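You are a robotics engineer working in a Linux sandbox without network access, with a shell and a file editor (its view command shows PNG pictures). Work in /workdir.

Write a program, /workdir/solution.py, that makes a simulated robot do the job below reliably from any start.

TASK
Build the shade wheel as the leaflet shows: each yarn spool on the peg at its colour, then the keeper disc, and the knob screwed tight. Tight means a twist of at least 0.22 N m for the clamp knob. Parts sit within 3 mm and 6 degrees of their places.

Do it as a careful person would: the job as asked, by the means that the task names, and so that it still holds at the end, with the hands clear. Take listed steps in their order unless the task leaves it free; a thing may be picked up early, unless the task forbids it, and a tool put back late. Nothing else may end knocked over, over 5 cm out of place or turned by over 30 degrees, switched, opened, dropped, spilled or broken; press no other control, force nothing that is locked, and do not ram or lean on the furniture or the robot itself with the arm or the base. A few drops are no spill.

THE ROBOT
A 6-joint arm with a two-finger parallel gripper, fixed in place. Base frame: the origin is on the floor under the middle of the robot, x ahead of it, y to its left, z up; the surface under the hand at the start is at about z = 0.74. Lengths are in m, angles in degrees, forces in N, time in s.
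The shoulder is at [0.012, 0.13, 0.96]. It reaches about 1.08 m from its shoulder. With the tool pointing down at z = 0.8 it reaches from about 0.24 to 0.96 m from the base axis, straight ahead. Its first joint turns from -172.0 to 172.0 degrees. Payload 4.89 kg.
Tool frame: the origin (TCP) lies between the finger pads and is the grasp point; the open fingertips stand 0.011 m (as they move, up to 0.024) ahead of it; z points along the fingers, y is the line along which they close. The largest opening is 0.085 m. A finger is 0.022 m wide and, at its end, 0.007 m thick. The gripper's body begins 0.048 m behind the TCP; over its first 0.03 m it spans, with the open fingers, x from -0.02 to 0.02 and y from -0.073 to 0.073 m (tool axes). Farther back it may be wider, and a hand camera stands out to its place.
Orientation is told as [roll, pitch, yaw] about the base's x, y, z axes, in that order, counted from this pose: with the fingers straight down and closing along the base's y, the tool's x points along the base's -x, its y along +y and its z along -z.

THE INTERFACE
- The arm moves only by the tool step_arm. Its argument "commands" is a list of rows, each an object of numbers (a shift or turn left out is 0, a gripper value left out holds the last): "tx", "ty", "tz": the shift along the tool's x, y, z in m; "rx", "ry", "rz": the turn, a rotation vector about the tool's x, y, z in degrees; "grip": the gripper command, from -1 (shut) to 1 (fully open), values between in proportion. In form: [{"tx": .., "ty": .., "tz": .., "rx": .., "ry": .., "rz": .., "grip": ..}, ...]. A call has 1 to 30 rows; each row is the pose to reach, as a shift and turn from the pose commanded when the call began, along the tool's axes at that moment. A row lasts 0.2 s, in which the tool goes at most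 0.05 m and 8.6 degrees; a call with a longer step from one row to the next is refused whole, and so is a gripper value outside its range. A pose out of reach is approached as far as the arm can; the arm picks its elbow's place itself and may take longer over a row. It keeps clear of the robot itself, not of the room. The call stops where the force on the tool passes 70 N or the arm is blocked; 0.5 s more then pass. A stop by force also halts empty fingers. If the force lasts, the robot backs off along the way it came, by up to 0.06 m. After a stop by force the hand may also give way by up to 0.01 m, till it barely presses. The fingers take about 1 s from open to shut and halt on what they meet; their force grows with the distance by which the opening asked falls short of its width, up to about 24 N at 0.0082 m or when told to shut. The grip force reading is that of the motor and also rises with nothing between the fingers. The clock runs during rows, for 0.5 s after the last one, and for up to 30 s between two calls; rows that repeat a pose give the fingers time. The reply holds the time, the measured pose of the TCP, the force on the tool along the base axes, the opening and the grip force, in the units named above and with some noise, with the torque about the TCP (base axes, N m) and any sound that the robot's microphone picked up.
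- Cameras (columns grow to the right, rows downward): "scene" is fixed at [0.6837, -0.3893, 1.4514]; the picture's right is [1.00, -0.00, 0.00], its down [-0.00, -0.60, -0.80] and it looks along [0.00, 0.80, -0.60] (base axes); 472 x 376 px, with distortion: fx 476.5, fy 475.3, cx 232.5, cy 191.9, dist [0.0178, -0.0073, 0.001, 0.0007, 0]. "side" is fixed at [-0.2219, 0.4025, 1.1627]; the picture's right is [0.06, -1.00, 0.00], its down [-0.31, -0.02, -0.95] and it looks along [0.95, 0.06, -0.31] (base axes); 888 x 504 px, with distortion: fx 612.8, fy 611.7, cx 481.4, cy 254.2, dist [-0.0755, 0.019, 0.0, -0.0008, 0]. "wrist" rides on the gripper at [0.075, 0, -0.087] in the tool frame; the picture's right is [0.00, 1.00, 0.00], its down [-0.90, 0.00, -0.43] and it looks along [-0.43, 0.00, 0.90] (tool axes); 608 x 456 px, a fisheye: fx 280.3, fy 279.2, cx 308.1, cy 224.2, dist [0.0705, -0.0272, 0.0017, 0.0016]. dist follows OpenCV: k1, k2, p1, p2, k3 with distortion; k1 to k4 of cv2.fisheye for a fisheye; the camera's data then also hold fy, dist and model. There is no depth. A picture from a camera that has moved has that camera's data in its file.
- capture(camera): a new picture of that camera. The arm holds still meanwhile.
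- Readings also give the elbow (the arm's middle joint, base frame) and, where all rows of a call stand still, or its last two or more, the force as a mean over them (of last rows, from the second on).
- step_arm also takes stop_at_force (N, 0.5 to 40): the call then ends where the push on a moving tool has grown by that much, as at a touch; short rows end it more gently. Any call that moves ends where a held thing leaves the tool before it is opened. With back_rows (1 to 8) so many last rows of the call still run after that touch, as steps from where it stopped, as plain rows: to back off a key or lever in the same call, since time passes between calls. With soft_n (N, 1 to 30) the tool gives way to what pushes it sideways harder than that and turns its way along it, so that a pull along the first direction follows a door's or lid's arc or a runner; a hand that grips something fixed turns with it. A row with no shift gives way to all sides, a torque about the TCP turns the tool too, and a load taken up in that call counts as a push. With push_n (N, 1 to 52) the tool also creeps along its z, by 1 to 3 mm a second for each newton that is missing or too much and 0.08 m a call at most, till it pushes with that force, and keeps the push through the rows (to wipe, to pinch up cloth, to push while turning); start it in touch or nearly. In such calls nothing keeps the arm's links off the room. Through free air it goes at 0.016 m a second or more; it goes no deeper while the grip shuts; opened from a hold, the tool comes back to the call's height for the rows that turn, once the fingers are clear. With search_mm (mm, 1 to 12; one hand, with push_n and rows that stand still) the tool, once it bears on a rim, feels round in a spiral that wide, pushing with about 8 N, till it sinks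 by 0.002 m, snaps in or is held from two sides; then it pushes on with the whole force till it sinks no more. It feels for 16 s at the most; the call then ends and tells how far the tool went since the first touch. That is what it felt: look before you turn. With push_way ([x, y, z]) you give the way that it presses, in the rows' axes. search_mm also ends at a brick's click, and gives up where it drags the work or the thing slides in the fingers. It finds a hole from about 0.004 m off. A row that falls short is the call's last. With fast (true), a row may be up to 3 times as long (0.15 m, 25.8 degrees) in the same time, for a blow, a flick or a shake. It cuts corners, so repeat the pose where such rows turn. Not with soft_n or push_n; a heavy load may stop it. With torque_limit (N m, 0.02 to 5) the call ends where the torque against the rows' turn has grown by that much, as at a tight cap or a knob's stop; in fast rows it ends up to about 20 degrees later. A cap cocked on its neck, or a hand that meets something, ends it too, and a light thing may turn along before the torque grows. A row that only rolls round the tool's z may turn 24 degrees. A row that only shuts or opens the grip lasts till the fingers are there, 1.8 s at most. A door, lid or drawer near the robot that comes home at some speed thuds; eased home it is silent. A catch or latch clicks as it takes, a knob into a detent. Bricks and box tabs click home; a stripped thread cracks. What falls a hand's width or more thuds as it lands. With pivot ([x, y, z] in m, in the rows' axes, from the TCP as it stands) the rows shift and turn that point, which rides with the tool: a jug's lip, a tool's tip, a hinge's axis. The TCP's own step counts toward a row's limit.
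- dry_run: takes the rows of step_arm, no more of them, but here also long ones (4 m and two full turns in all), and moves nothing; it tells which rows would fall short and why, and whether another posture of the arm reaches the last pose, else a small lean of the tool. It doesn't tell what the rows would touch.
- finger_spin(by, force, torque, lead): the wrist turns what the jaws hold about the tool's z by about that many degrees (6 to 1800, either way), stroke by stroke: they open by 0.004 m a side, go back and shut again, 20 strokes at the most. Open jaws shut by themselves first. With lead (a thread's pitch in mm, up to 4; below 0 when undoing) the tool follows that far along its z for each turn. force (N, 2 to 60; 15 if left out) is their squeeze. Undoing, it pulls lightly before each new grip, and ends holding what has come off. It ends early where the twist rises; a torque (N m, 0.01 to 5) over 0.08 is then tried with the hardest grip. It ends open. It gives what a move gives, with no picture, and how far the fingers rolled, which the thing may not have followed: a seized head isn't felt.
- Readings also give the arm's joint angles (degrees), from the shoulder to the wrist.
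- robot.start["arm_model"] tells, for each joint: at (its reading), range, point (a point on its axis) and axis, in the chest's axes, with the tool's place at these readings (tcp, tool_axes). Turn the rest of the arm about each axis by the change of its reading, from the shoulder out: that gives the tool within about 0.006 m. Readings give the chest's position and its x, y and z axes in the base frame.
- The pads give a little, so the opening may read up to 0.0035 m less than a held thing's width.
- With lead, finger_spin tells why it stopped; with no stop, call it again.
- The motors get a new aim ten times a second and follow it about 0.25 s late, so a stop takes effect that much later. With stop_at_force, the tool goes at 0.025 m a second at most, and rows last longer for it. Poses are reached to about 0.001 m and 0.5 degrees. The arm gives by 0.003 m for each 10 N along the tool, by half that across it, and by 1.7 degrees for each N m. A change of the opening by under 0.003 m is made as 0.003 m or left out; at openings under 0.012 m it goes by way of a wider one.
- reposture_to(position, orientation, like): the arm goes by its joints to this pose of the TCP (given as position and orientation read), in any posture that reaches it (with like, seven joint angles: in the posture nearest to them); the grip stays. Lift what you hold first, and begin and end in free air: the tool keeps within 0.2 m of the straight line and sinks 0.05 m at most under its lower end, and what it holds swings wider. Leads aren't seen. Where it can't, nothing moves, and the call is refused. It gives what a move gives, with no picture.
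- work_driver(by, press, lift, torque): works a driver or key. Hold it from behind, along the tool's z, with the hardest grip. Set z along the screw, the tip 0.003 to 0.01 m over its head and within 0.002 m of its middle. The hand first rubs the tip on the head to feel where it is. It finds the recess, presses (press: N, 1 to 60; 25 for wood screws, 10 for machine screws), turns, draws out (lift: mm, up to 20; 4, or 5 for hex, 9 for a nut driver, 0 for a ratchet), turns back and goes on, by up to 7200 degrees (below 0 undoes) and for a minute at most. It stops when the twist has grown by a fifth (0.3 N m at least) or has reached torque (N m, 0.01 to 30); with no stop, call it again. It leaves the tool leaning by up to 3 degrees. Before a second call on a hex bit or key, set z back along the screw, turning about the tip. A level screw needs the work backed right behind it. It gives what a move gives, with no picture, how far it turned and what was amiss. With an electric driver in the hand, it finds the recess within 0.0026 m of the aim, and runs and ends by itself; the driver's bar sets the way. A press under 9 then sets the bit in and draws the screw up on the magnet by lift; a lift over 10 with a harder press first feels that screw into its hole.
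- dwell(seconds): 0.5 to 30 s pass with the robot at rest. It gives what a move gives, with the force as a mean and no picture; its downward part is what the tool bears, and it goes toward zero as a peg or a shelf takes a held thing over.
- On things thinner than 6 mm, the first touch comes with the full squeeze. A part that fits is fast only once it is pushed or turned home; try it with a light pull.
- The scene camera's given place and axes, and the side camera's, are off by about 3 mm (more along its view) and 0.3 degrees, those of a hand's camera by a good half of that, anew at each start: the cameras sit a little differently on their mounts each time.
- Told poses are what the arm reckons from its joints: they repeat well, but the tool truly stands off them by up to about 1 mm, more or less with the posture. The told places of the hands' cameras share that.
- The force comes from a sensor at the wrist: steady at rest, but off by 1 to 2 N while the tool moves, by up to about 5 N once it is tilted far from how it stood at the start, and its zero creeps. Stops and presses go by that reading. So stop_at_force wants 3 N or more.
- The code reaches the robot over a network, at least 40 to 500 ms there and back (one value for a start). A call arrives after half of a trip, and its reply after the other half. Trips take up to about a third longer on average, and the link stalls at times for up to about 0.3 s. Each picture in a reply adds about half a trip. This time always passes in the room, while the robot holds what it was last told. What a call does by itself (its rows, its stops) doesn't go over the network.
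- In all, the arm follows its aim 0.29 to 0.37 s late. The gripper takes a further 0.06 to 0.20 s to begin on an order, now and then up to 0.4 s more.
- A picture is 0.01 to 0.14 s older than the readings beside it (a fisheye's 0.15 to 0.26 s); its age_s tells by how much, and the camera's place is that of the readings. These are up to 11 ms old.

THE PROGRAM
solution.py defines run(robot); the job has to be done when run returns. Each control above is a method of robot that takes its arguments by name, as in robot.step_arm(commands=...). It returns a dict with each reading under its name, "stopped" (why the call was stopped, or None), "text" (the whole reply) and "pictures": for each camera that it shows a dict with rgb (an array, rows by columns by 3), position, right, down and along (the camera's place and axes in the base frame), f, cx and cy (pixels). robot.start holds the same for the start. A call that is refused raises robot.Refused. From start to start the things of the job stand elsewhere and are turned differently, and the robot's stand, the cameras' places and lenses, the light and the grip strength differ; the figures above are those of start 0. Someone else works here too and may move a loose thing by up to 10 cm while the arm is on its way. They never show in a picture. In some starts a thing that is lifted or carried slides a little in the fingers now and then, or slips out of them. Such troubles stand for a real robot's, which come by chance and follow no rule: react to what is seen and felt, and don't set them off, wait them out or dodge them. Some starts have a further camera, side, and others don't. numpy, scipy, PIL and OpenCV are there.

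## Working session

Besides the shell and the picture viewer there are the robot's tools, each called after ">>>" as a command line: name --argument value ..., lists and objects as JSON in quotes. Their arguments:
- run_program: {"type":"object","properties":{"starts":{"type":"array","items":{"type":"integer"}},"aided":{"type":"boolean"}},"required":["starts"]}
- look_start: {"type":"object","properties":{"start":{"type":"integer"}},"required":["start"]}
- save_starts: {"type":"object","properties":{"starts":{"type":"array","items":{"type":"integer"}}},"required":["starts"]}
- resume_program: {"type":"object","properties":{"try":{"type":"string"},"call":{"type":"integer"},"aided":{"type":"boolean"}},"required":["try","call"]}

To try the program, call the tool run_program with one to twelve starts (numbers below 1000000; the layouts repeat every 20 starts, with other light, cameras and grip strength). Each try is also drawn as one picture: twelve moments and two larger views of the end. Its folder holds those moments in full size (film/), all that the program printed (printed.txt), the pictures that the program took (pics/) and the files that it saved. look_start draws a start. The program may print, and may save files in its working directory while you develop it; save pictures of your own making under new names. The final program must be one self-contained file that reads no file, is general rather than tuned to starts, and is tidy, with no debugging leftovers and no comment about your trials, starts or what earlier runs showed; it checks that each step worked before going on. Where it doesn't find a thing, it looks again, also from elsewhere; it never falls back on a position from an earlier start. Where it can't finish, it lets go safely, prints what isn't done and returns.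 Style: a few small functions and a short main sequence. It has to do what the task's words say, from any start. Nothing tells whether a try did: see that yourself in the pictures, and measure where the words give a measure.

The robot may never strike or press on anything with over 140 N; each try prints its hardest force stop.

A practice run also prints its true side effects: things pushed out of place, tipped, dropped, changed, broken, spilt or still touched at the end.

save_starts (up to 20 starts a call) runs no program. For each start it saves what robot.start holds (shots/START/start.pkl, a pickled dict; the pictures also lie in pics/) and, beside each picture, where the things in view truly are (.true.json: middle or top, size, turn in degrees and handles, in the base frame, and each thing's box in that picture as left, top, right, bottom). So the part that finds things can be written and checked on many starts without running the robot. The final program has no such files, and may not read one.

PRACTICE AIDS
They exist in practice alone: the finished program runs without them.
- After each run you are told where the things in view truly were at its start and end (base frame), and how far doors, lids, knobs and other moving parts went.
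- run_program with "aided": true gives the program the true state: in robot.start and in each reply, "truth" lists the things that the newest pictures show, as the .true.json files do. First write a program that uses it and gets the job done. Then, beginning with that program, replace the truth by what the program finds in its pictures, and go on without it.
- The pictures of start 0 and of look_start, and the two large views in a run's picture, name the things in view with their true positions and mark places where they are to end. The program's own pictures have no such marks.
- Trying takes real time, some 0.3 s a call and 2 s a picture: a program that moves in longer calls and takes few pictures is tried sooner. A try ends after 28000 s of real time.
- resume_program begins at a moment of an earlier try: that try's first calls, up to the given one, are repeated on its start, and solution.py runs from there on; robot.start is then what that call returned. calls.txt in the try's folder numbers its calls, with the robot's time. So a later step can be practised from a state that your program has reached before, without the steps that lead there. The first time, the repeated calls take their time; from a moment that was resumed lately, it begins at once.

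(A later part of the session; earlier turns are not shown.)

View /workdir/v/scene_0.png

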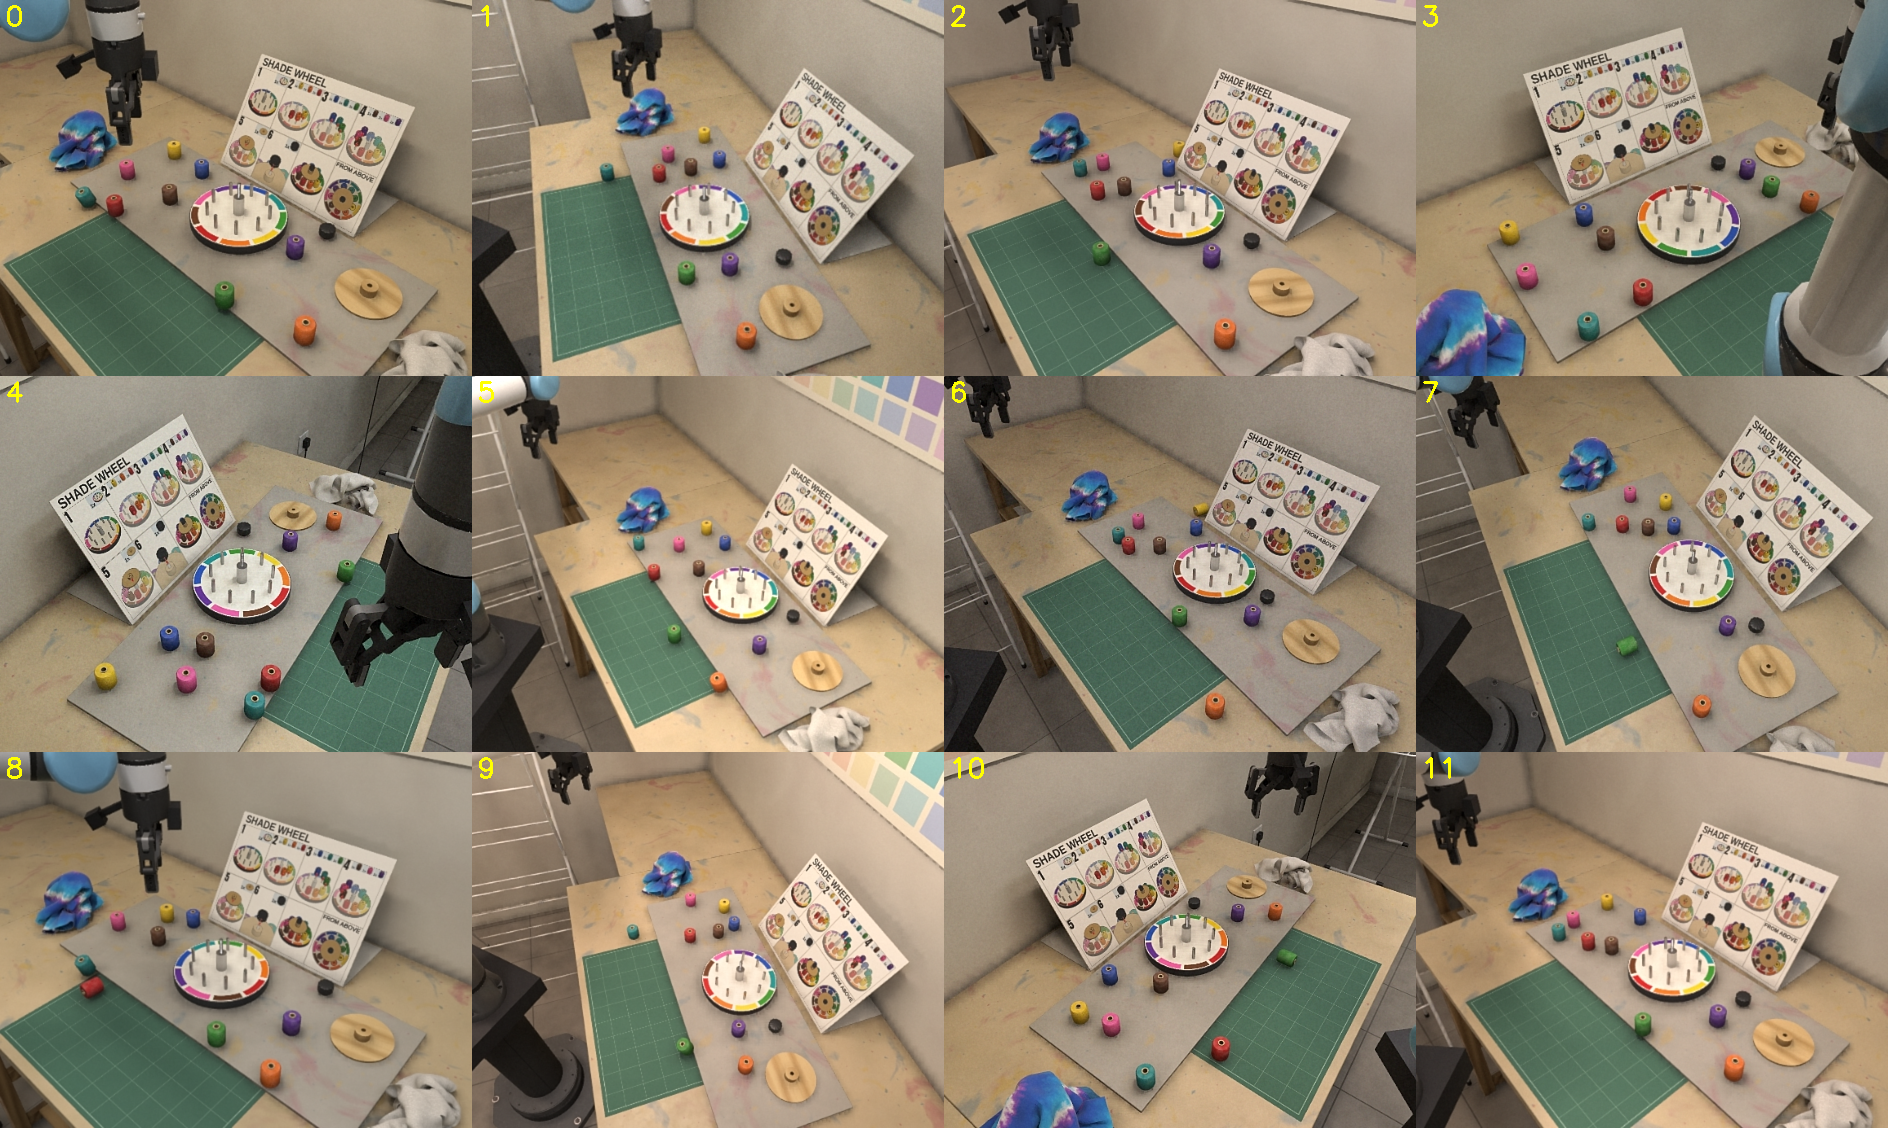

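View /workdir/v/scene_12.png

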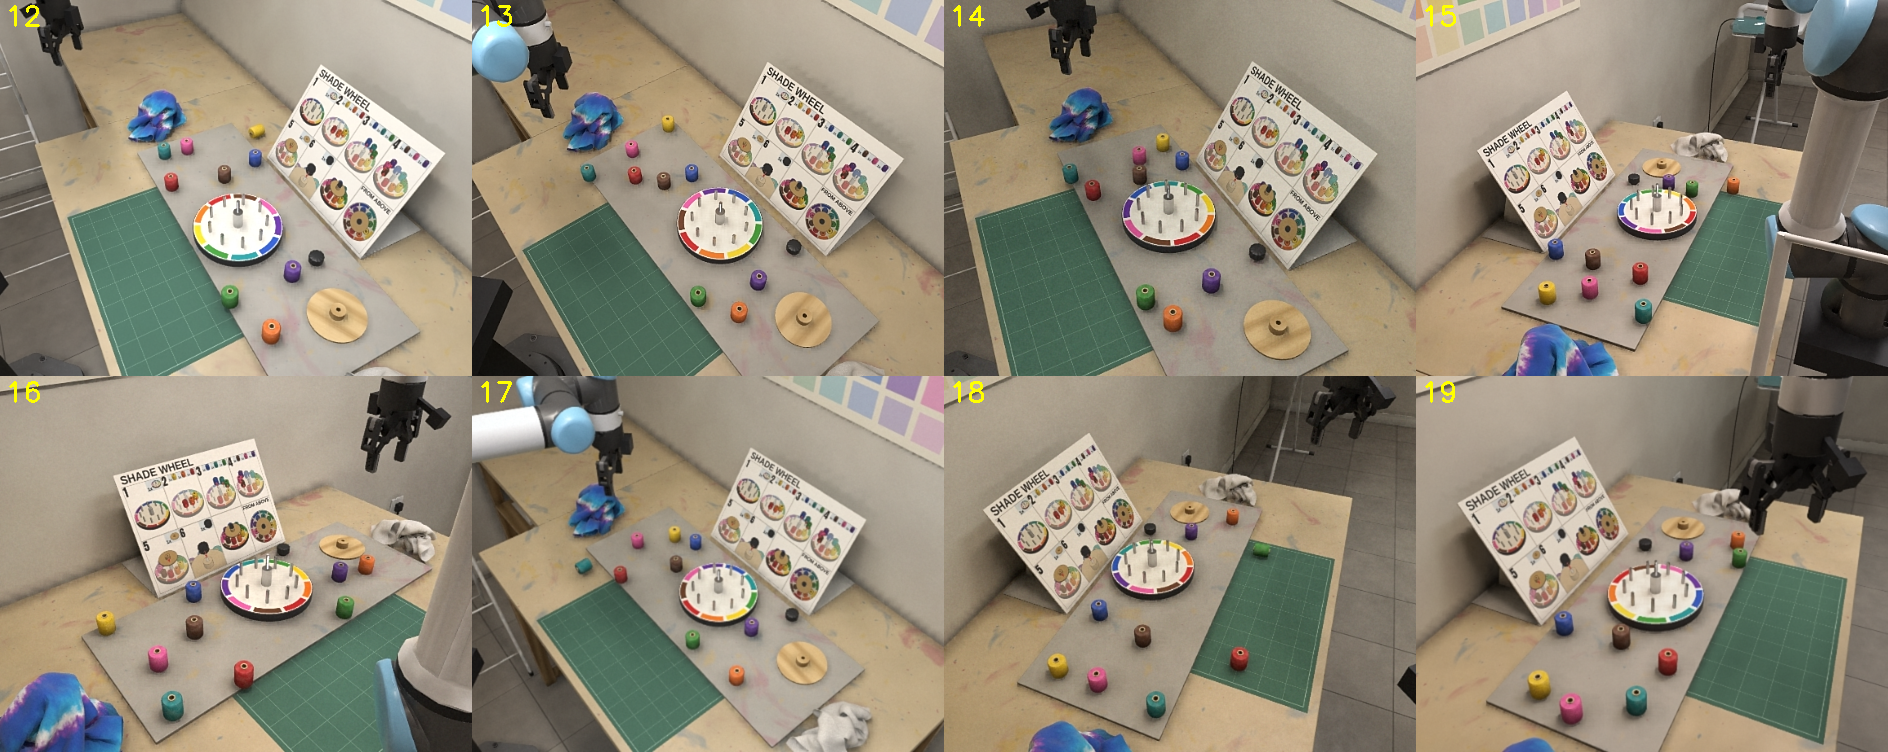

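View /workdir/v/wrist_0.png

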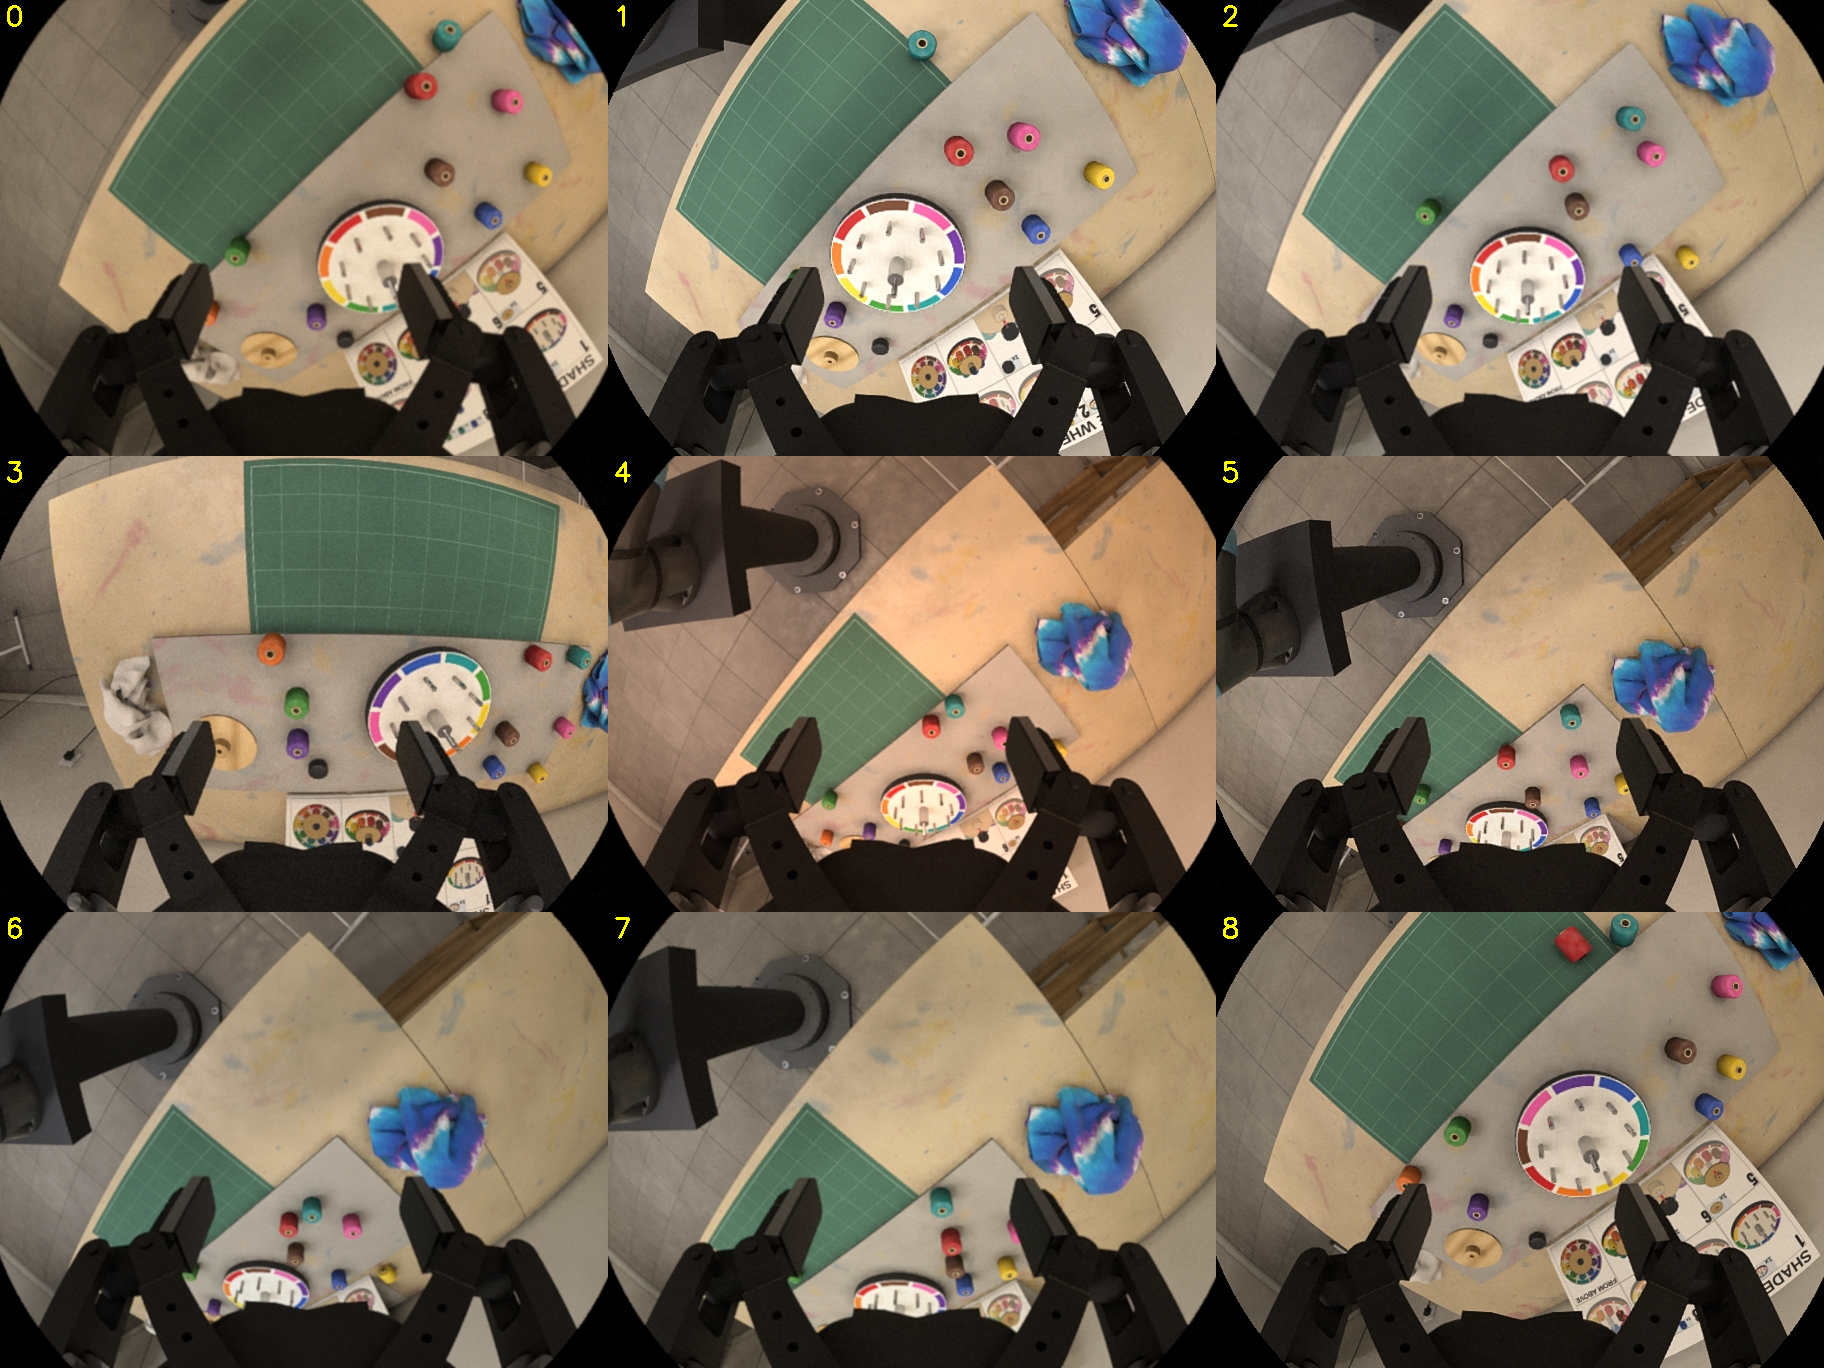

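```bash
cd /workdir; cat > solution.py <<'E'
import numpy as np, cv2, pickle
from scipy.spatial.transform import Rotation as Rot
R0=np.diag([-1.,1,-1])
def rot(yaw=0,pitch=0,roll=0): return Rot.from_euler('xyz',[roll,pitch,yaw],degrees=True).as_matrix()@R0
class Arm:
    def __init__(s,robot):
        s.r=robot; s.last=robot.start; s.sync()
    def sync(s):
        s.p=np.array(s.last['position']); o=s.last['orientation']; s.R=rot(o[2],o[1],o[0])
    def move(s,p,R=None,grip=None,step=0.045,**kw):
        R=s.R if R is None else R
        p=np.array(p,float)
        while True:
            d=s.R.T@(p-s.p); w=Rot.from_matrix(s.R.T@R).as_rotvec(degrees=True)
            n=max(1,int(np.ceil(max(np.linalg.norm(d)/step,np.linalg.norm(w)/8))))
            m=min(n,30)
            rows=[]
            for i in range(1,m+1):
                row=dict(zip(('tx','ty','tz','rx','ry','rz'),map(float,np.r_[d,w]*i/n)))
                if grip is not None: row['grip']=grip
                rows.append(row)
            s.last=s.r.step_arm(commands=rows,**kw)
            s.p=s.p+s.R@d*m/n; s.R=s.R@Rot.from_rotvec(w*m/n,degrees=True).as_matrix()
            if s.last['stopped']: s.sync(); break
            if m==n: break
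        return s.last
def run(robot):
    a=Arm(robot); out=[]
    def shot(name):
        c=robot.capture(camera='wrist'); out.append((name,c)); print(name,c['text'][:200], list(c.keys()))
    u=np.array([np.cos(np.pi/4),np.sin(np.pi/4),0]); W=np.array([0.697,0.436,0])
    r=a.move(W+[0,0,1.0]-0.05*u,rot(45)); print(r['text'], r.keys(), r['pictures'].keys(), a.p)
    shot('wheel1')
    r=a.move(W+[0,0,1.0]+0.03*u,rot(45,-30)); print(r['text'],a.p)
    shot('leaflet')
    r=a.move(W+[0,0,1.02]+0.10*u,rot(45,-20)); print(r['text'],a.p)
    shot('leaflet2')
    r=a.move(W+[0,0,0.93]+0.00*u,rot(45,0)); print(r['text'],a.p)
    shot('wheel2')
    r=a.move(W+[0,0,0.89]+0.00*u,rot(45,0)); print(r['text'],a.p)
    shot('wheel3')
    r=a.move(W+[0,0,0.95],rot(45,0))
    for name,P in (('knob',[0.887,0.387,0.83]),('disc',[0.92,0.21,0.85]),('orange',[0.807,0.122,0.83])):
        a.move([a.p[0],a.p[1],0.95]); a.move([P[0],P[1],0.95]); r=a.move(P); print(r['text'],a.p); shot(name)
    pickle.dump(out,open('explore.pkl','wb'))
E
```

```text
(no output)
```

>>> run_program --starts '[0]' --aided true

```text
start 0: the program ran to its end; ended at 24 s after 23 calls; force stops 0; side effects: none; picture: runs/002_start0/film.png
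truly, at the start (base frame, m): wheel base middle [0.697, 0.436, 0.803], turned -45.0 degrees; red yarn spool middle [0.416, 0.462, 0.771], turned 166.0 degrees; orange yarn spool middle [0.807, 0.122, 0.771], turned 145.0 degrees; yellow yarn spool middle [0.527, 0.702, 0.771], turned 0.0 degrees; green yarn spool middle [0.67, 0.199, 0.771], turned -90.0 degrees; teal yarn spool middle [0.34, 0.5, 0.767], turned 60.0 degrees; blue yarn spool middle [0.605, 0.612, 0.771], turned 135.0 degrees; purple yarn spool middle [0.812, 0.327, 0.771], turned 57.0 degrees; pink yarn spool middle [0.418, 0.607, 0.771], turned -12.0 degrees; brown yarn spool middle [0.536, 0.505, 0.771], turned -103.0 degrees; keeper disc middle [0.94, 0.225, 0.76], turned -47.0 degrees; clamp knob middle [0.887, 0.387, 0.762], turned 108.0 degrees; yarn board middle [0.676, 0.414, 0.744], turned -45.0 degrees
truly, at the end (base frame, m): wheel base middle [0.697, 0.436, 0.803], turned -45.0 degrees; red yarn spool middle [0.416, 0.462, 0.771], turned 166.0 degrees; orange yarn spool middle [0.807, 0.122, 0.771], turned 145.0 degrees; yellow yarn spool middle [0.527, 0.702, 0.771], turned 0.0 degrees; green yarn spool middle [0.67, 0.199, 0.771], turned -90.0 degrees; teal yarn spool middle [0.34, 0.5, 0.767], turned 60.0 degrees; blue yarn spool middle [0.605, 0.612, 0.771], turned 135.0 degrees; purple yarn spool middle [0.812, 0.327, 0.771], turned 57.0 degrees; pink yarn spool middle [0.418, 0.607, 0.771], turned -12.0 degrees; brown yarn spool middle [0.536, 0.505, 0.771], turned -103.0 degrees; keeper disc middle [0.94, 0.225, 0.76], turned -47.0 degrees; clamp knob middle [0.887, 0.387, 0.762], turned 108.0 degrees; bandana middle [0.987, 0.054, 0.765], its own corners [[0.986, 0.024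, 0.741], [0.883, 0.024, 0.747], [1.012, 0.009, 0.765], [1.078, 0.136, 0.741]], 17% lying open; yarn board middle [0.676, 0.414, 0.744], turned -45.0 degrees
ock: 7.0
position: [0.6964, 0.4358, 0.9301]
orientation: [0.0, -0.4, 45.1]
ft_force: [-0.2, -0.3, 0.7]
moment: [0.03, 0.0, -0.02]
grip_width: 0.0851
grip_force: 0.1
joint angles: [24.4, 41.4, 0.0, 64.5, 106.3, 89.9, -20.7]
elbow: [0.3128, 0.1219, 1.2791]
joints allow a turn about the tool's z of: [190.0, -150.0]
chest position: [-0.0001, 0.0, 0.9601]
chest axes: [[1.0, 0.0, 0.0], [0.0, 1.0, 0.0], [0.0, 0.0, 1.0]] [0.697 0.436 0.93 ]
wheel2 taken ['stopped', 'text', 'taken', 'truth', 'pictures']
clock: 8.3
position: [0.6972, 0.4362, 0.8902]
orientation: [-0.1, -0.2, 45.1]
ft_force: [-0.2, -0.4, 0.2]
moment: [0.04, -0.03, 0.0]
grip_width: 0.0851
grip_force: 0.1
joint angles: [24.4, 43.4, 0.0, 67.0, 110.7, 90.0, -20.7]
elbow: [0.3231, 0.1271, 1.269]
joints allow a turn about the tool's z of: [190.0, -150.0]
chest position: [-0.0001, 0.0, 0.9601]
chest axes: [[1.0, 0.0, 0.0], [0.0, 1.0, 0.0], [0.0, 0.0, 1.0]] [0.697 0.436 0.89 ]
wheel3 taken ['stopped', 'text', 'taken', 'truth', 'pictures']
clock: 14.1
position: [0.8639, 0.3924, 0.8299]
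orientation: [0.0, 0.0, 45.1]
ft_force: [0.0, -0.9, 0.2]
moment: [0.11, 0.0, -0.01]
grip_width: 0.0851
grip_force: 0.1
joint angles: [17.4, 68.4, 0.0, 28.2, 96.6, 89.9, -27.7]
elbow: [0.435, 0.1251, 1.117]
joints allow a turn about the tool's z of: [200.0, -140.0]
chest position: [-0.0001, 0.0, 0.9601]
chest axes: [[1.0, 0.0, 0.0], [0.0, 1.0, 0.0], [0.0, 0.0, 1.0]] [0.887 0.387 0.83 ]
knob taken ['stopped', 'text', 'taken', 'truth', 'pictures']
clock: 18.9
position: [0.8967, 0.2153, 0.85]
orientation: [0.0, -0.1, 45.1]
ft_force: [-0.2, -0.2, 0.4]
moment: [0.01, -0.05, 0.0]
grip_width: 0.0851
grip_force: 0.0
joint angles: [5.5, 60.3, 0.0, 41.2, 101.6, 89.9, -39.6]
elbow: [0.4268, 0.0422, 1.1702]
joints allow a turn about the tool's z of: [210.0, -130.0]
chest position: [-0.0001, 0.0, 0.9601]
chest axes: [[1.0, 0.0, 0.0], [0.0, 1.0, 0.0], [0.0, 0.0, 1.0]] [0.92 0.21 0.85]
disc taken ['stopped', 'text', 'taken', 'truth', 'pictures']
clock: 23.6
position: [0.7838, 0.1275, 0.8288]
orientation: [0.1, -0.1, 45.1]
ft_force: [0.0, -0.3, 0.1]
moment: [0.05, 0.0, -0.01]
grip_width: 0.0851
grip_force: 0.2
joint angles: [-0.6, 42.5, 0.0, 78.7, 121.1, 89.9, -45.6]
elbow: [0.347, 0.004, 1.2741]
joints allow a turn about the tool's z of: [220.0, -130.0]
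chest position: [-0.0001, 0.0, 0.9601]
chest axes: [[1.0, 0.0, -0.0001], [0.0, 1.0, 0.0], [0.0001, 0.0, 1.0]] [0.807 0.122 0.83 ]
orange taken ['stopped', 'text', 'taken', 'truth', 'pictures']
```

```bash
cd /workdir; ls -R runs/002_start0 | head -70; cat runs/002_start0/calls.txt; head -40 runs/002_start0/printed.txt
```

```text
runs/002_start0:
calls.txt
explore.pkl
film
film.png
pics
printed.txt
solution.py

runs/002_start0/film:
00_0s.png
01_0s.png
02_5s.png
03_5s.png
04_11s.png
05_11s.png
06_16s.png
07_16s.png
08_22s.png
09_22s.png
10_24s.png
11_24s.png

runs/002_start0/pics:
000_scene.json
000_scene.png
000_side.json
000_side.png
000_wrist.json
000_wrist.png
002_wrist.json
002_wrist.png
004_wrist.json
004_wrist.png
007_wrist.json
007_wrist.png
009_wrist.json
009_wrist.png
011_wrist.json
011_wrist.png
017_wrist.json
017_wrist.png
022_wrist.json
022_wrist.png
027_wrist.json
027_wrist.png
1 2.0 s step_arm
2 2.1 s capture
3 3.8 s step_arm
4 4.0 s capture
5 5.3 s step_arm
6 5.5 s capture
7 7.0 s step_arm
8 7.2 s capture
9 8.3 s step_arm
10 8.5 s capture
11 9.8 s step_arm
12 10.7 s step_arm
13 12.7 s step_arm
14 14.1 s step_arm
15 14.3 s capture
16 15.8 s step_arm
17 17.6 s step_arm
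18 18.9 s step_arm
19 19.1 s capture
20 20.6 s step_arm
21 22.2 s step_arm
22 23.6 s step_arm
23 23.8 s capture
clock: 2.0
position: [0.662, 0.4009, 1.0001]
orientation: [0.2, 0.2, 45.2]
ft_force: [-0.1, 0.0, 0.4]
moment: [-0.02, -0.03, -0.02]
grip_width: 0.0851
grip_force: 0.0
joint angles: [22.9, 32.3, 0.0, 68.9, 101.0, 89.8, -22.3]
elbow: [0.267, 0.0951, 1.319]
joints allow a turn about the tool's z of: [190.0, -150.0]
chest position: [-0.0001, 0.0, 0.9601]
chest axes: [[1.0, 0.0, 0.0], [0.0, 1.0, 0.0], [0.0, 0.0, 1.0]] dict_keys(['stopped', 'text', 'clock', 'position', 'orientation', 'ft_force', 'moment', 'grip_width', 'grip_force', 'joint angles', 'elbow', "joints allow a turn about the tool's z of", 'chest position', 'chest axes', 'truth', 'pictures']) dict_keys([]) [0.66164466 0.40064466 1.        ]
wheel1 taken ['stopped', 'text', 'taken', 'truth', 'pictures']
clock: 3.8
position: [0.7187, 0.4579, 0.9999]
orientation: [-0.1, -29.8, 45.1]
ft_force: [-0.3, -1.4, 2.3]
moment: [0.05, 0.04, 0.03]
grip_width: 0.0851
grip_force: 0.0
joint angles: [21.7, 31.7, 0.0, 82.0, 141.5, 78.8, -20.5]
elbow: [0.265, 0.089, 1.321]
joints allow a turn about the tool's z of: [190.0, -150.0]
chest position: [-0.0001, 0.0, 0.9601]
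chest axes: [[1.0, 0.0, 0.0], [0.0, 1.0, 0.0], [0.0, 0.0, 1.0]] [0.7182132 0.4572132 1.       ]
leaflet taken ['stopped', 'text', 'taken', 'truth', 'pictures']
clock: 5.3
position: [0.7676, 0.5064, 1.0202]
orientation: [0.1, -19.9, 44.9]
ft_force: [0.0, -1.3, 2.4]
moment: [0.08, 0.06, 0.03]
grip_width: 0.0851
grip_force: 0.1
joint angles: [24.8, 43.8, 0.0, 53.7, 116.3, 83.2, -19.0]
elbow: [0.3238, 0.13, 1.2669]
joints allow a turn about the tool's z of: [190.0, -150.0]
chest position: [-0.0002, 0.0, 0.9601]
chest axes: [[1.0, 0.0, 0.0001], [0.0, 1.0, 0.0], [-0.0001, 0.0, 1.0]] [0.76771068 0.50671068 1.02      ]
leaflet2 taken ['stopped', 'text', 'taken', 'truth', 'pictures']
clock: 7.0
```

```bash
cd /workdir; cat > mont.py <<'E'
import sys, cv2, numpy as np
# mont.py out cols scale files...
out,cols,sc=sys.argv[1],int(sys.argv[2]),float(sys.argv[3])
g=[]
for f in sys.argv[4:]:
    im=cv2.imread(f); im=cv2.resize(im,None,fx=sc,fy=sc,interpolation=cv2.INTER_CUBIC if sc>1 else cv2.INTER_AREA)
    cv2.putText(im,f.split('/')[-1][:-4],(5,15),0,0.5,(0,255,255),1); g.append(im)
H=max(i.shape[0] for i in g); W=max(i.shape[1] for i in g)
g=[cv2.copyMakeBorder(i,0,H-i.shape[0],0,W-i.shape[1],0) for i in g]
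while len(g)%cols: g.append(np.zeros_like(g[0]))
cv2.imwrite(out,np.vstack([np.hstack(g[j:j+cols]) for j in range(0,len(g),cols)]))
E
P=runs/002_start0/pics; python3 mont.py v/a.png 2 1.5 $P/004_wrist.png $P/007_wrist.png $P/002_wrist.png $P/009_wrist.png;  python3 mont.py v/b.png 2 1.5 $P/011_wrist.png $P/017_wrist.png $P/022_wrist.png $P/027_wrist.png
```

```text
(no output)
```

View /workdir/v/a.png

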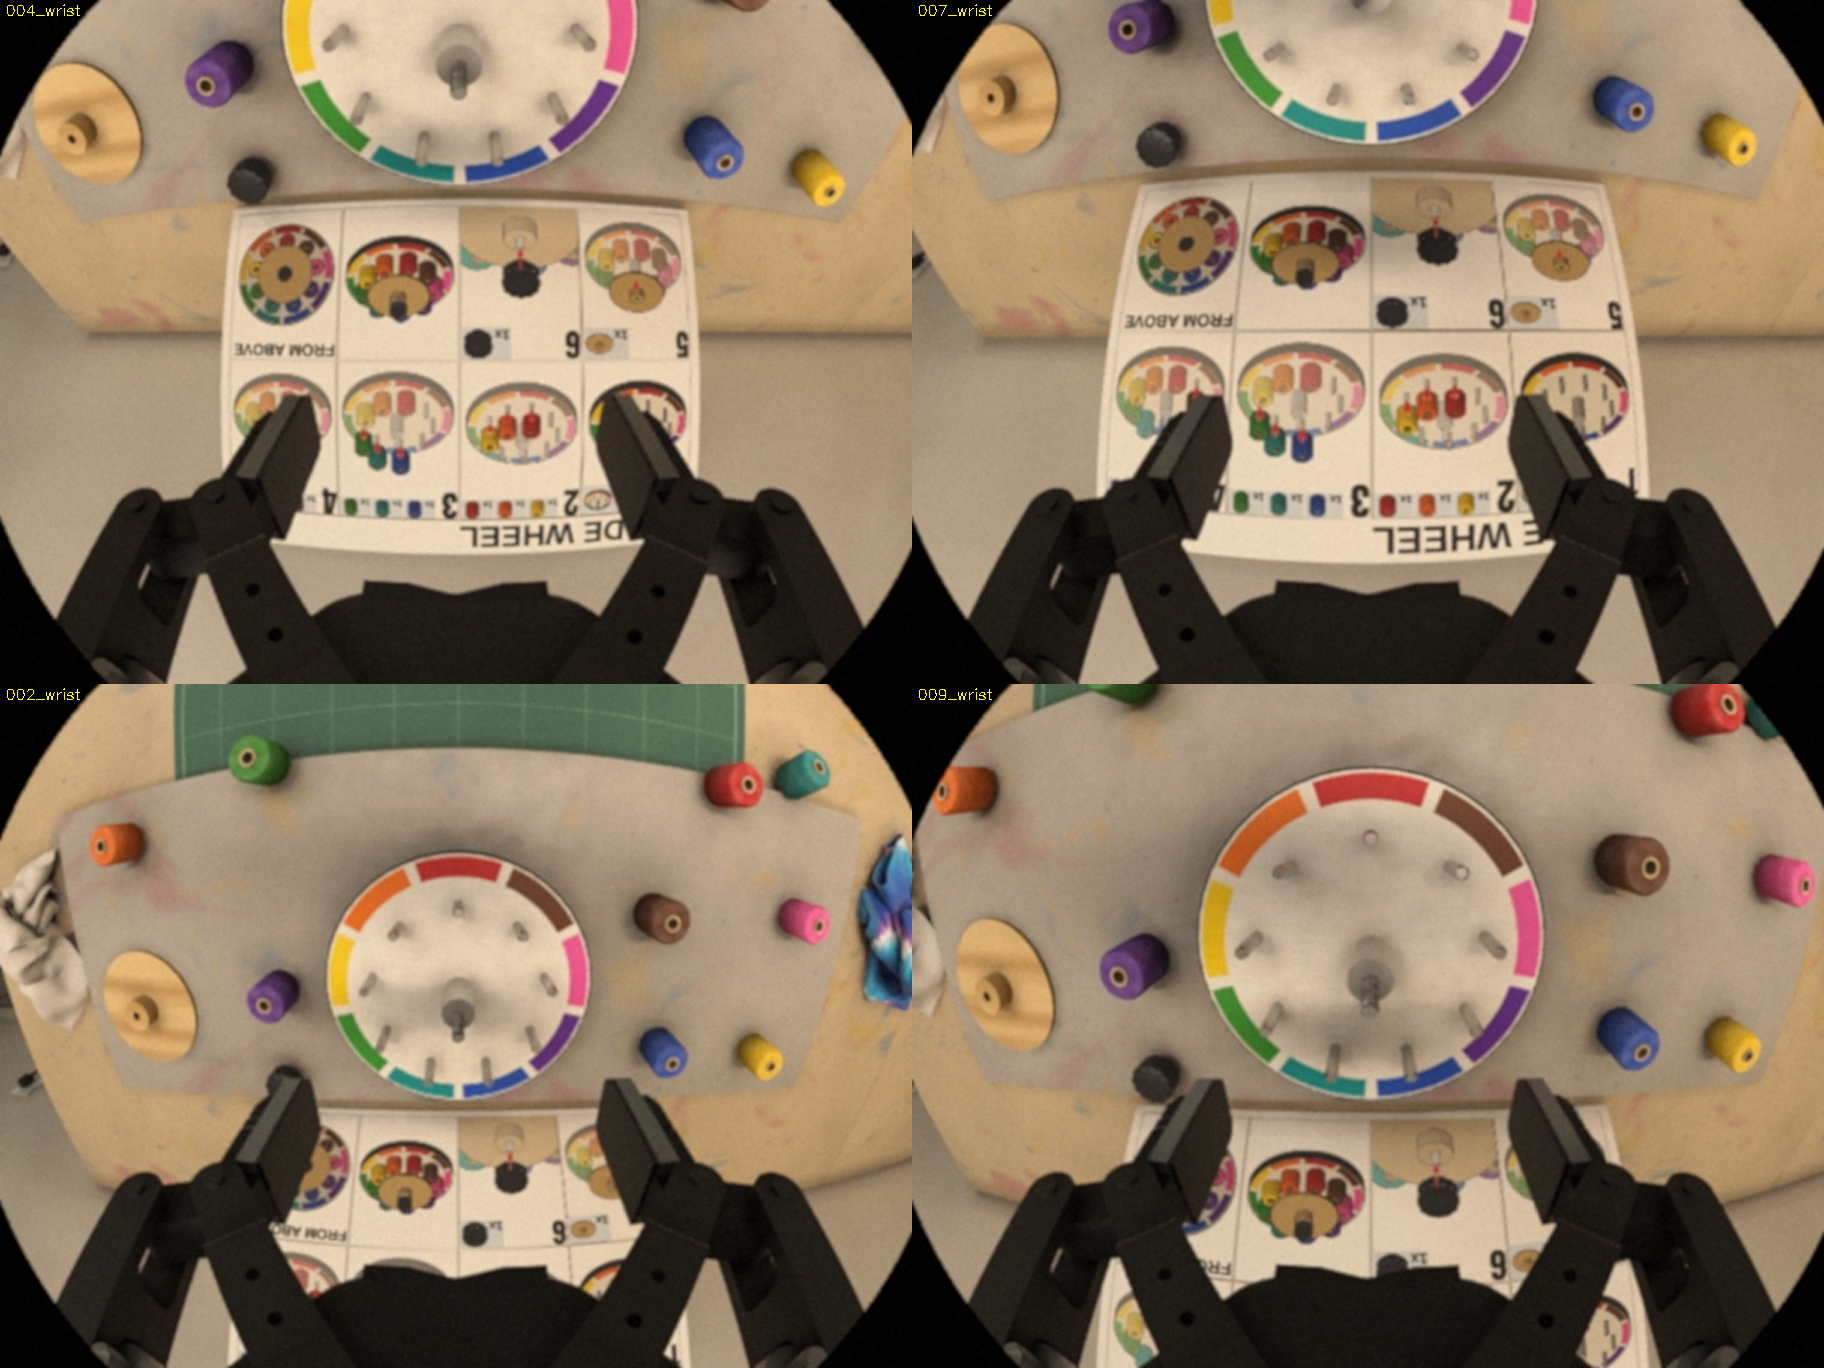

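View /workdir/v/b.png

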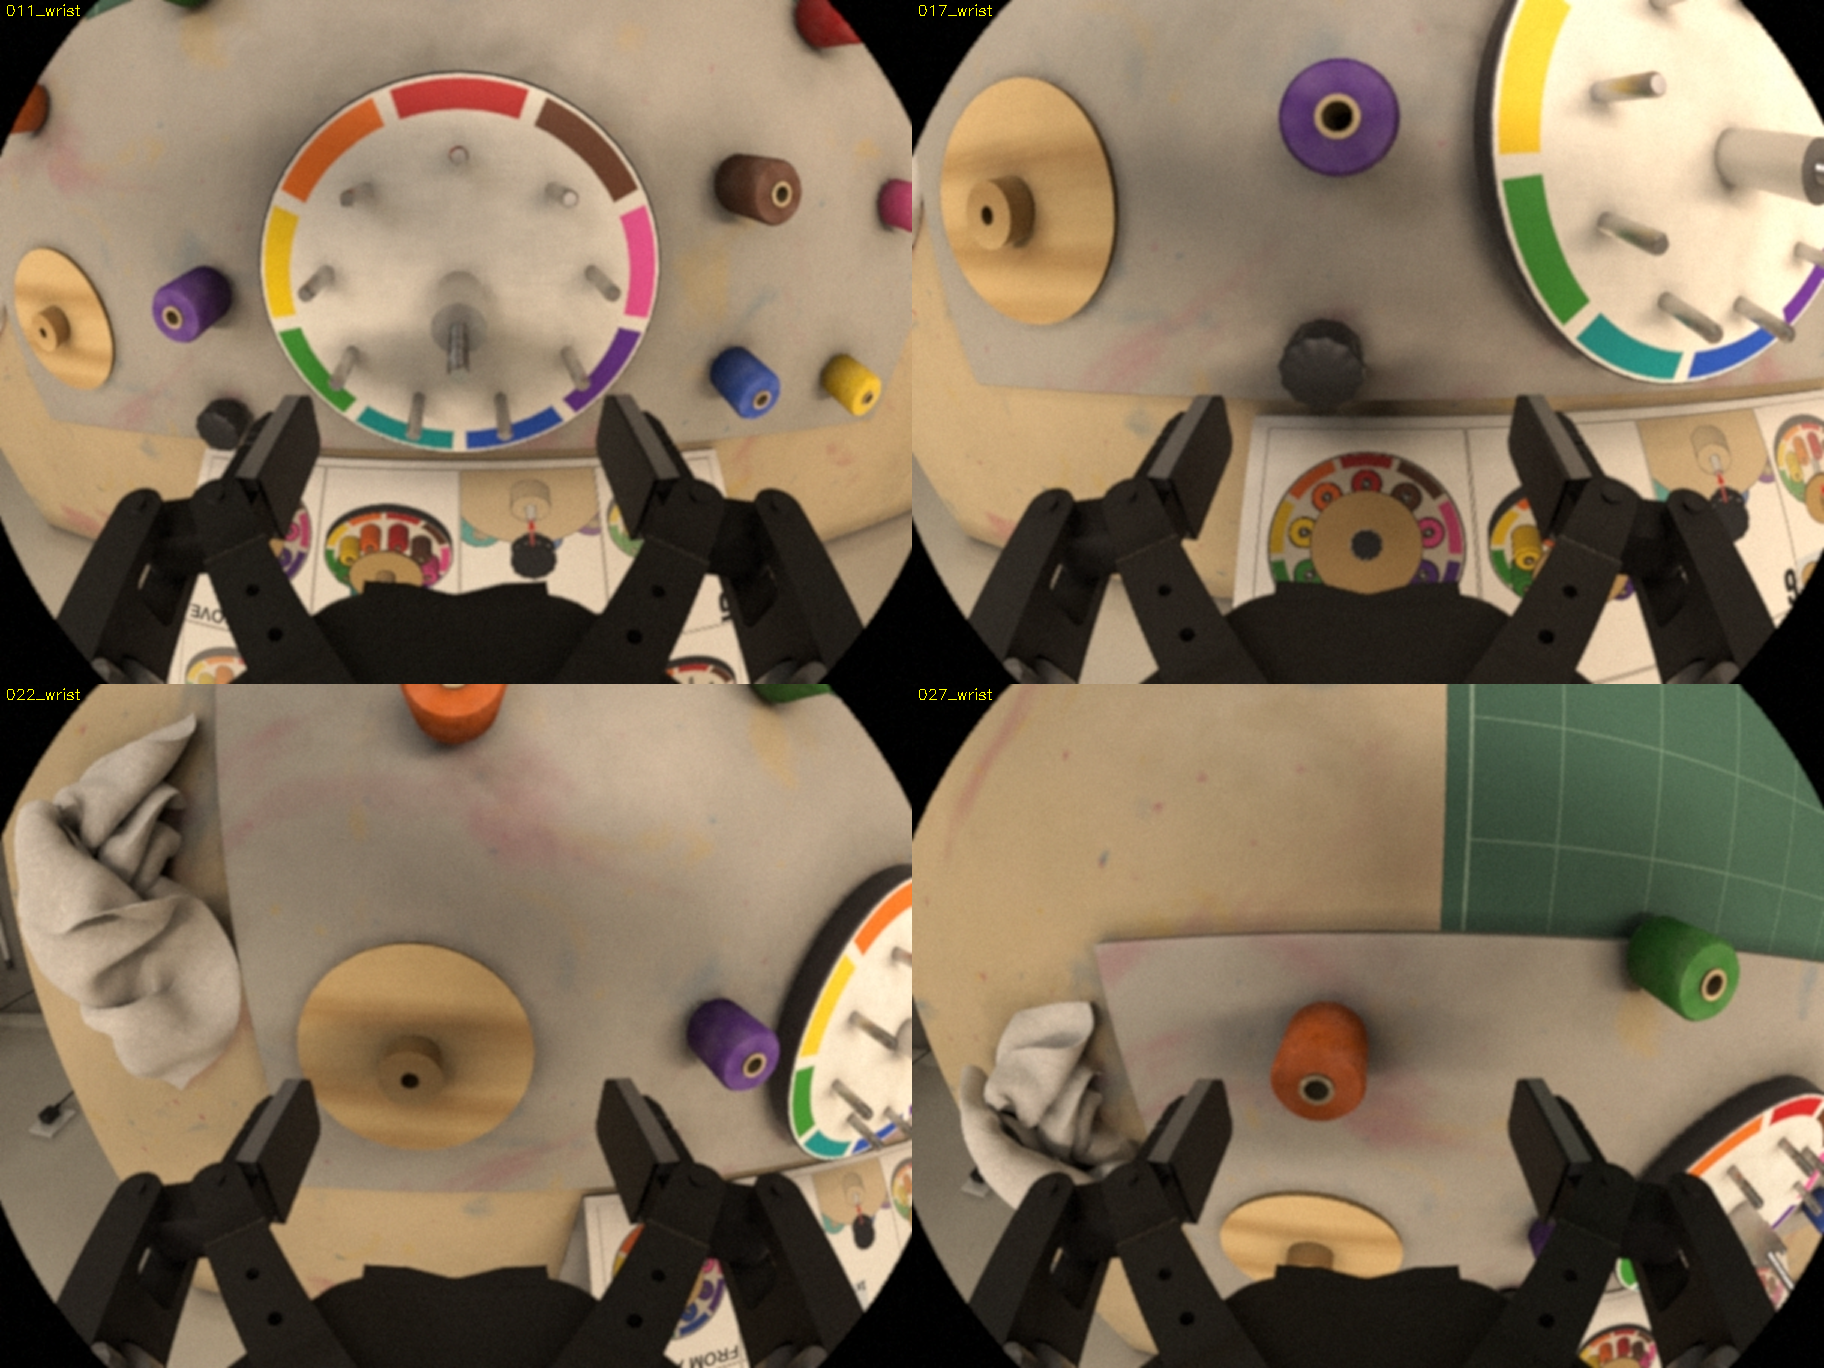

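View /workdir/runs/002_start0/film.png

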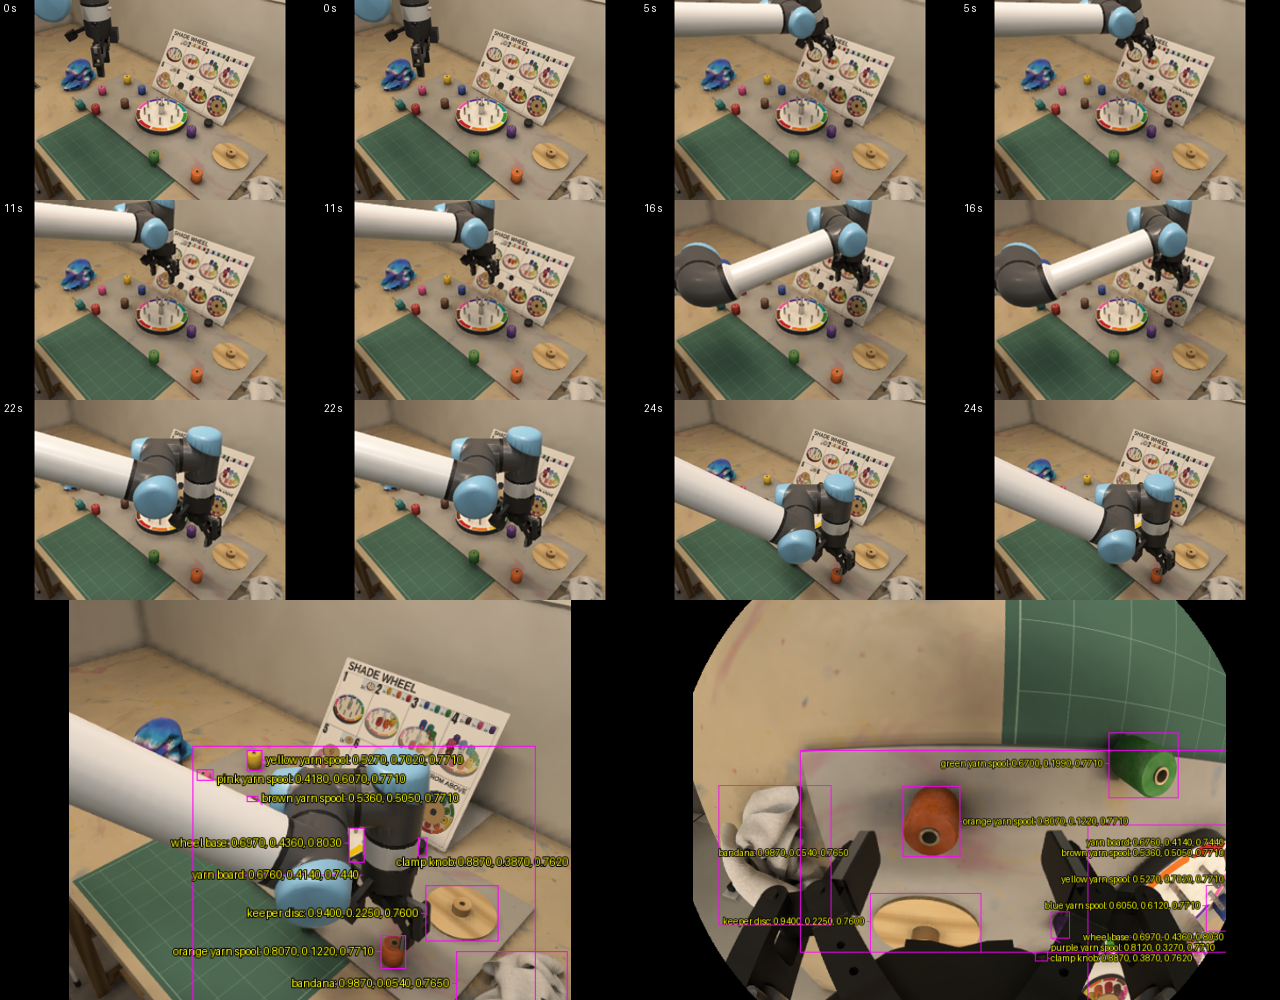

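```bash
cd /workdir; cat > cam.py <<'E'
import numpy as np, cv2, json, pickle, glob
def project(pic,P):
    P=np.asarray(P,float)
    q=(P-np.asarray(pic['position']))@np.array([pic['right'],pic['down'],pic['along']]).T
    x,y,z=q[...,0],q[...,1],q[...,2]; k=pic['dist']
    if pic['model']=='fisheye':
        r=np.hypot(x,y)+1e-12; t=np.arctan2(r,z); t2=t*t
        s=t*(1+t2*(k[0]+t2*(k[1]+t2*(k[2]+t2*k[3]))))/r
        a,b=x*s,y*s
    else:
        x=x/z;y=y/z;r2=x*x+y*y; s=1+r2*(k[0]+r2*(k[1]+r2*k[4]))
        a=x*s+2*k[2]*x*y+k[3]*(r2+2*x*x); b=y*s+k[2]*(r2+2*y*y)+2*k[3]*x*y
    return np.stack([pic['f']*a+pic['cx'],pic['fy']*b+pic['cy']],-1)
def rays(pic,uv):
    uv=np.asarray(uv,float); K=np.array([[pic['f'],0,pic['cx']],[0,pic['fy'],pic['cy']],[0,0,1]])
    if pic['model']=='fisheye': n=cv2.fisheye.undistortPoints(uv.reshape(-1,1,2),K,np.array(pic['dist'],float))
    else: n=cv2.undistortPoints(uv.reshape(-1,1,2),K,np.array(pic['dist'],float))
    n=n.reshape(-1,2); d=np.c_[n,np.ones(len(n))]@np.array([pic['right'],pic['down'],pic['along']])
    return (d/np.linalg.norm(d,axis=1,keepdims=True)).reshape(uv.shape[:-1]+(3,))
def load(path):
    p=json.load(open(path[:-4]+'.json')); p['rgb']=cv2.imread(path)[:,:,::-1].copy()
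    for k in ('position','right','down','along','dist'): p[k]=np.array(p[k],float)
    return p
def plane_view(pic,o,a,b,ha,hb,res):
    s=np.arange(-ha,ha,res); t=np.arange(-hb,hb,res)
    P=np.asarray(o)+s[None,:,None]*np.asarray(a)+t[:,None,None]*np.asarray(b)
    uv=project(pic,P).astype(np.float32)
    return cv2.remap(pic['rgb'],uv[...,0],uv[...,1],cv2.INTER_CUBIC)
def tri(pics,uvs):
    A=np.zeros((3,3));b=np.zeros(3)
    for p,uv in zip(pics,uvs):
        d=rays(p,np.array([uv],float))[0]; M=np.eye(3)-np.outer(d,d); A+=M;b+=M@p['position']
    X=np.linalg.solve(A,b)
    return X,[np.round(project(p,X)-uv,1) for p,uv in zip(pics,uvs)]
def truth(i):
    T={}
    for f in glob.glob(f'shots/{i}/pics/*.true.json'):
        for t in json.load(open(f))['things']: T.setdefault(t['name'],t)
    return T
E
cat > /tmp/g.py <<'E'
import sys; sys.path.insert(0,'/workdir')
from cam import *
P='runs/002_start0/pics/'
p={k:load(P+k+'_wrist.png') for k in ('002','004','007','009','011','017','022','027')}
side=load('shots/0/pics/000_side.png'); sc=load('shots/0/pics/000_scene.png')
# vertical planes through wheel centre
W=np.array([0.697,0.436,0.81])
ims=[]
for pic in (side,sc,p['017'],p['022'],p['027']):
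    d=W-pic['position']; d[2]=0; d/=np.linalg.norm(d); a=np.array([d[1],-d[0],0])
    im=plane_view(pic,W,a,[0,0,-1],0.12,0.07,0.00025)[:,:,::-1].copy()
    for z in np.arange(0.75,0.875,0.01):
        y=int((0.88-z)/0.00025); cv2.line(im,(0,y),(30,y),(255,0,0),1); cv2.line(im,(420,y),(426,y),(255,0,0),1); cv2.putText(im,f'{z:.2f}',(32,y+4),0,0.4,(255,0,0),1)
    ims.append(im[:560,:960])
im=plane_view(p['011'],[0.697,0.436,0.769],[1,0,0],[0,-1,0],0.12,0.07,0.00025)[:,:,::-1].copy()
ims.append(im[:560,:960])
cv2.imwrite('v/a.png',np.vstack([np.hstack(ims[i:i+2]) for i in (0,2,4)]))
E
python3 /tmp/g.py
```

```text
(no output)
```

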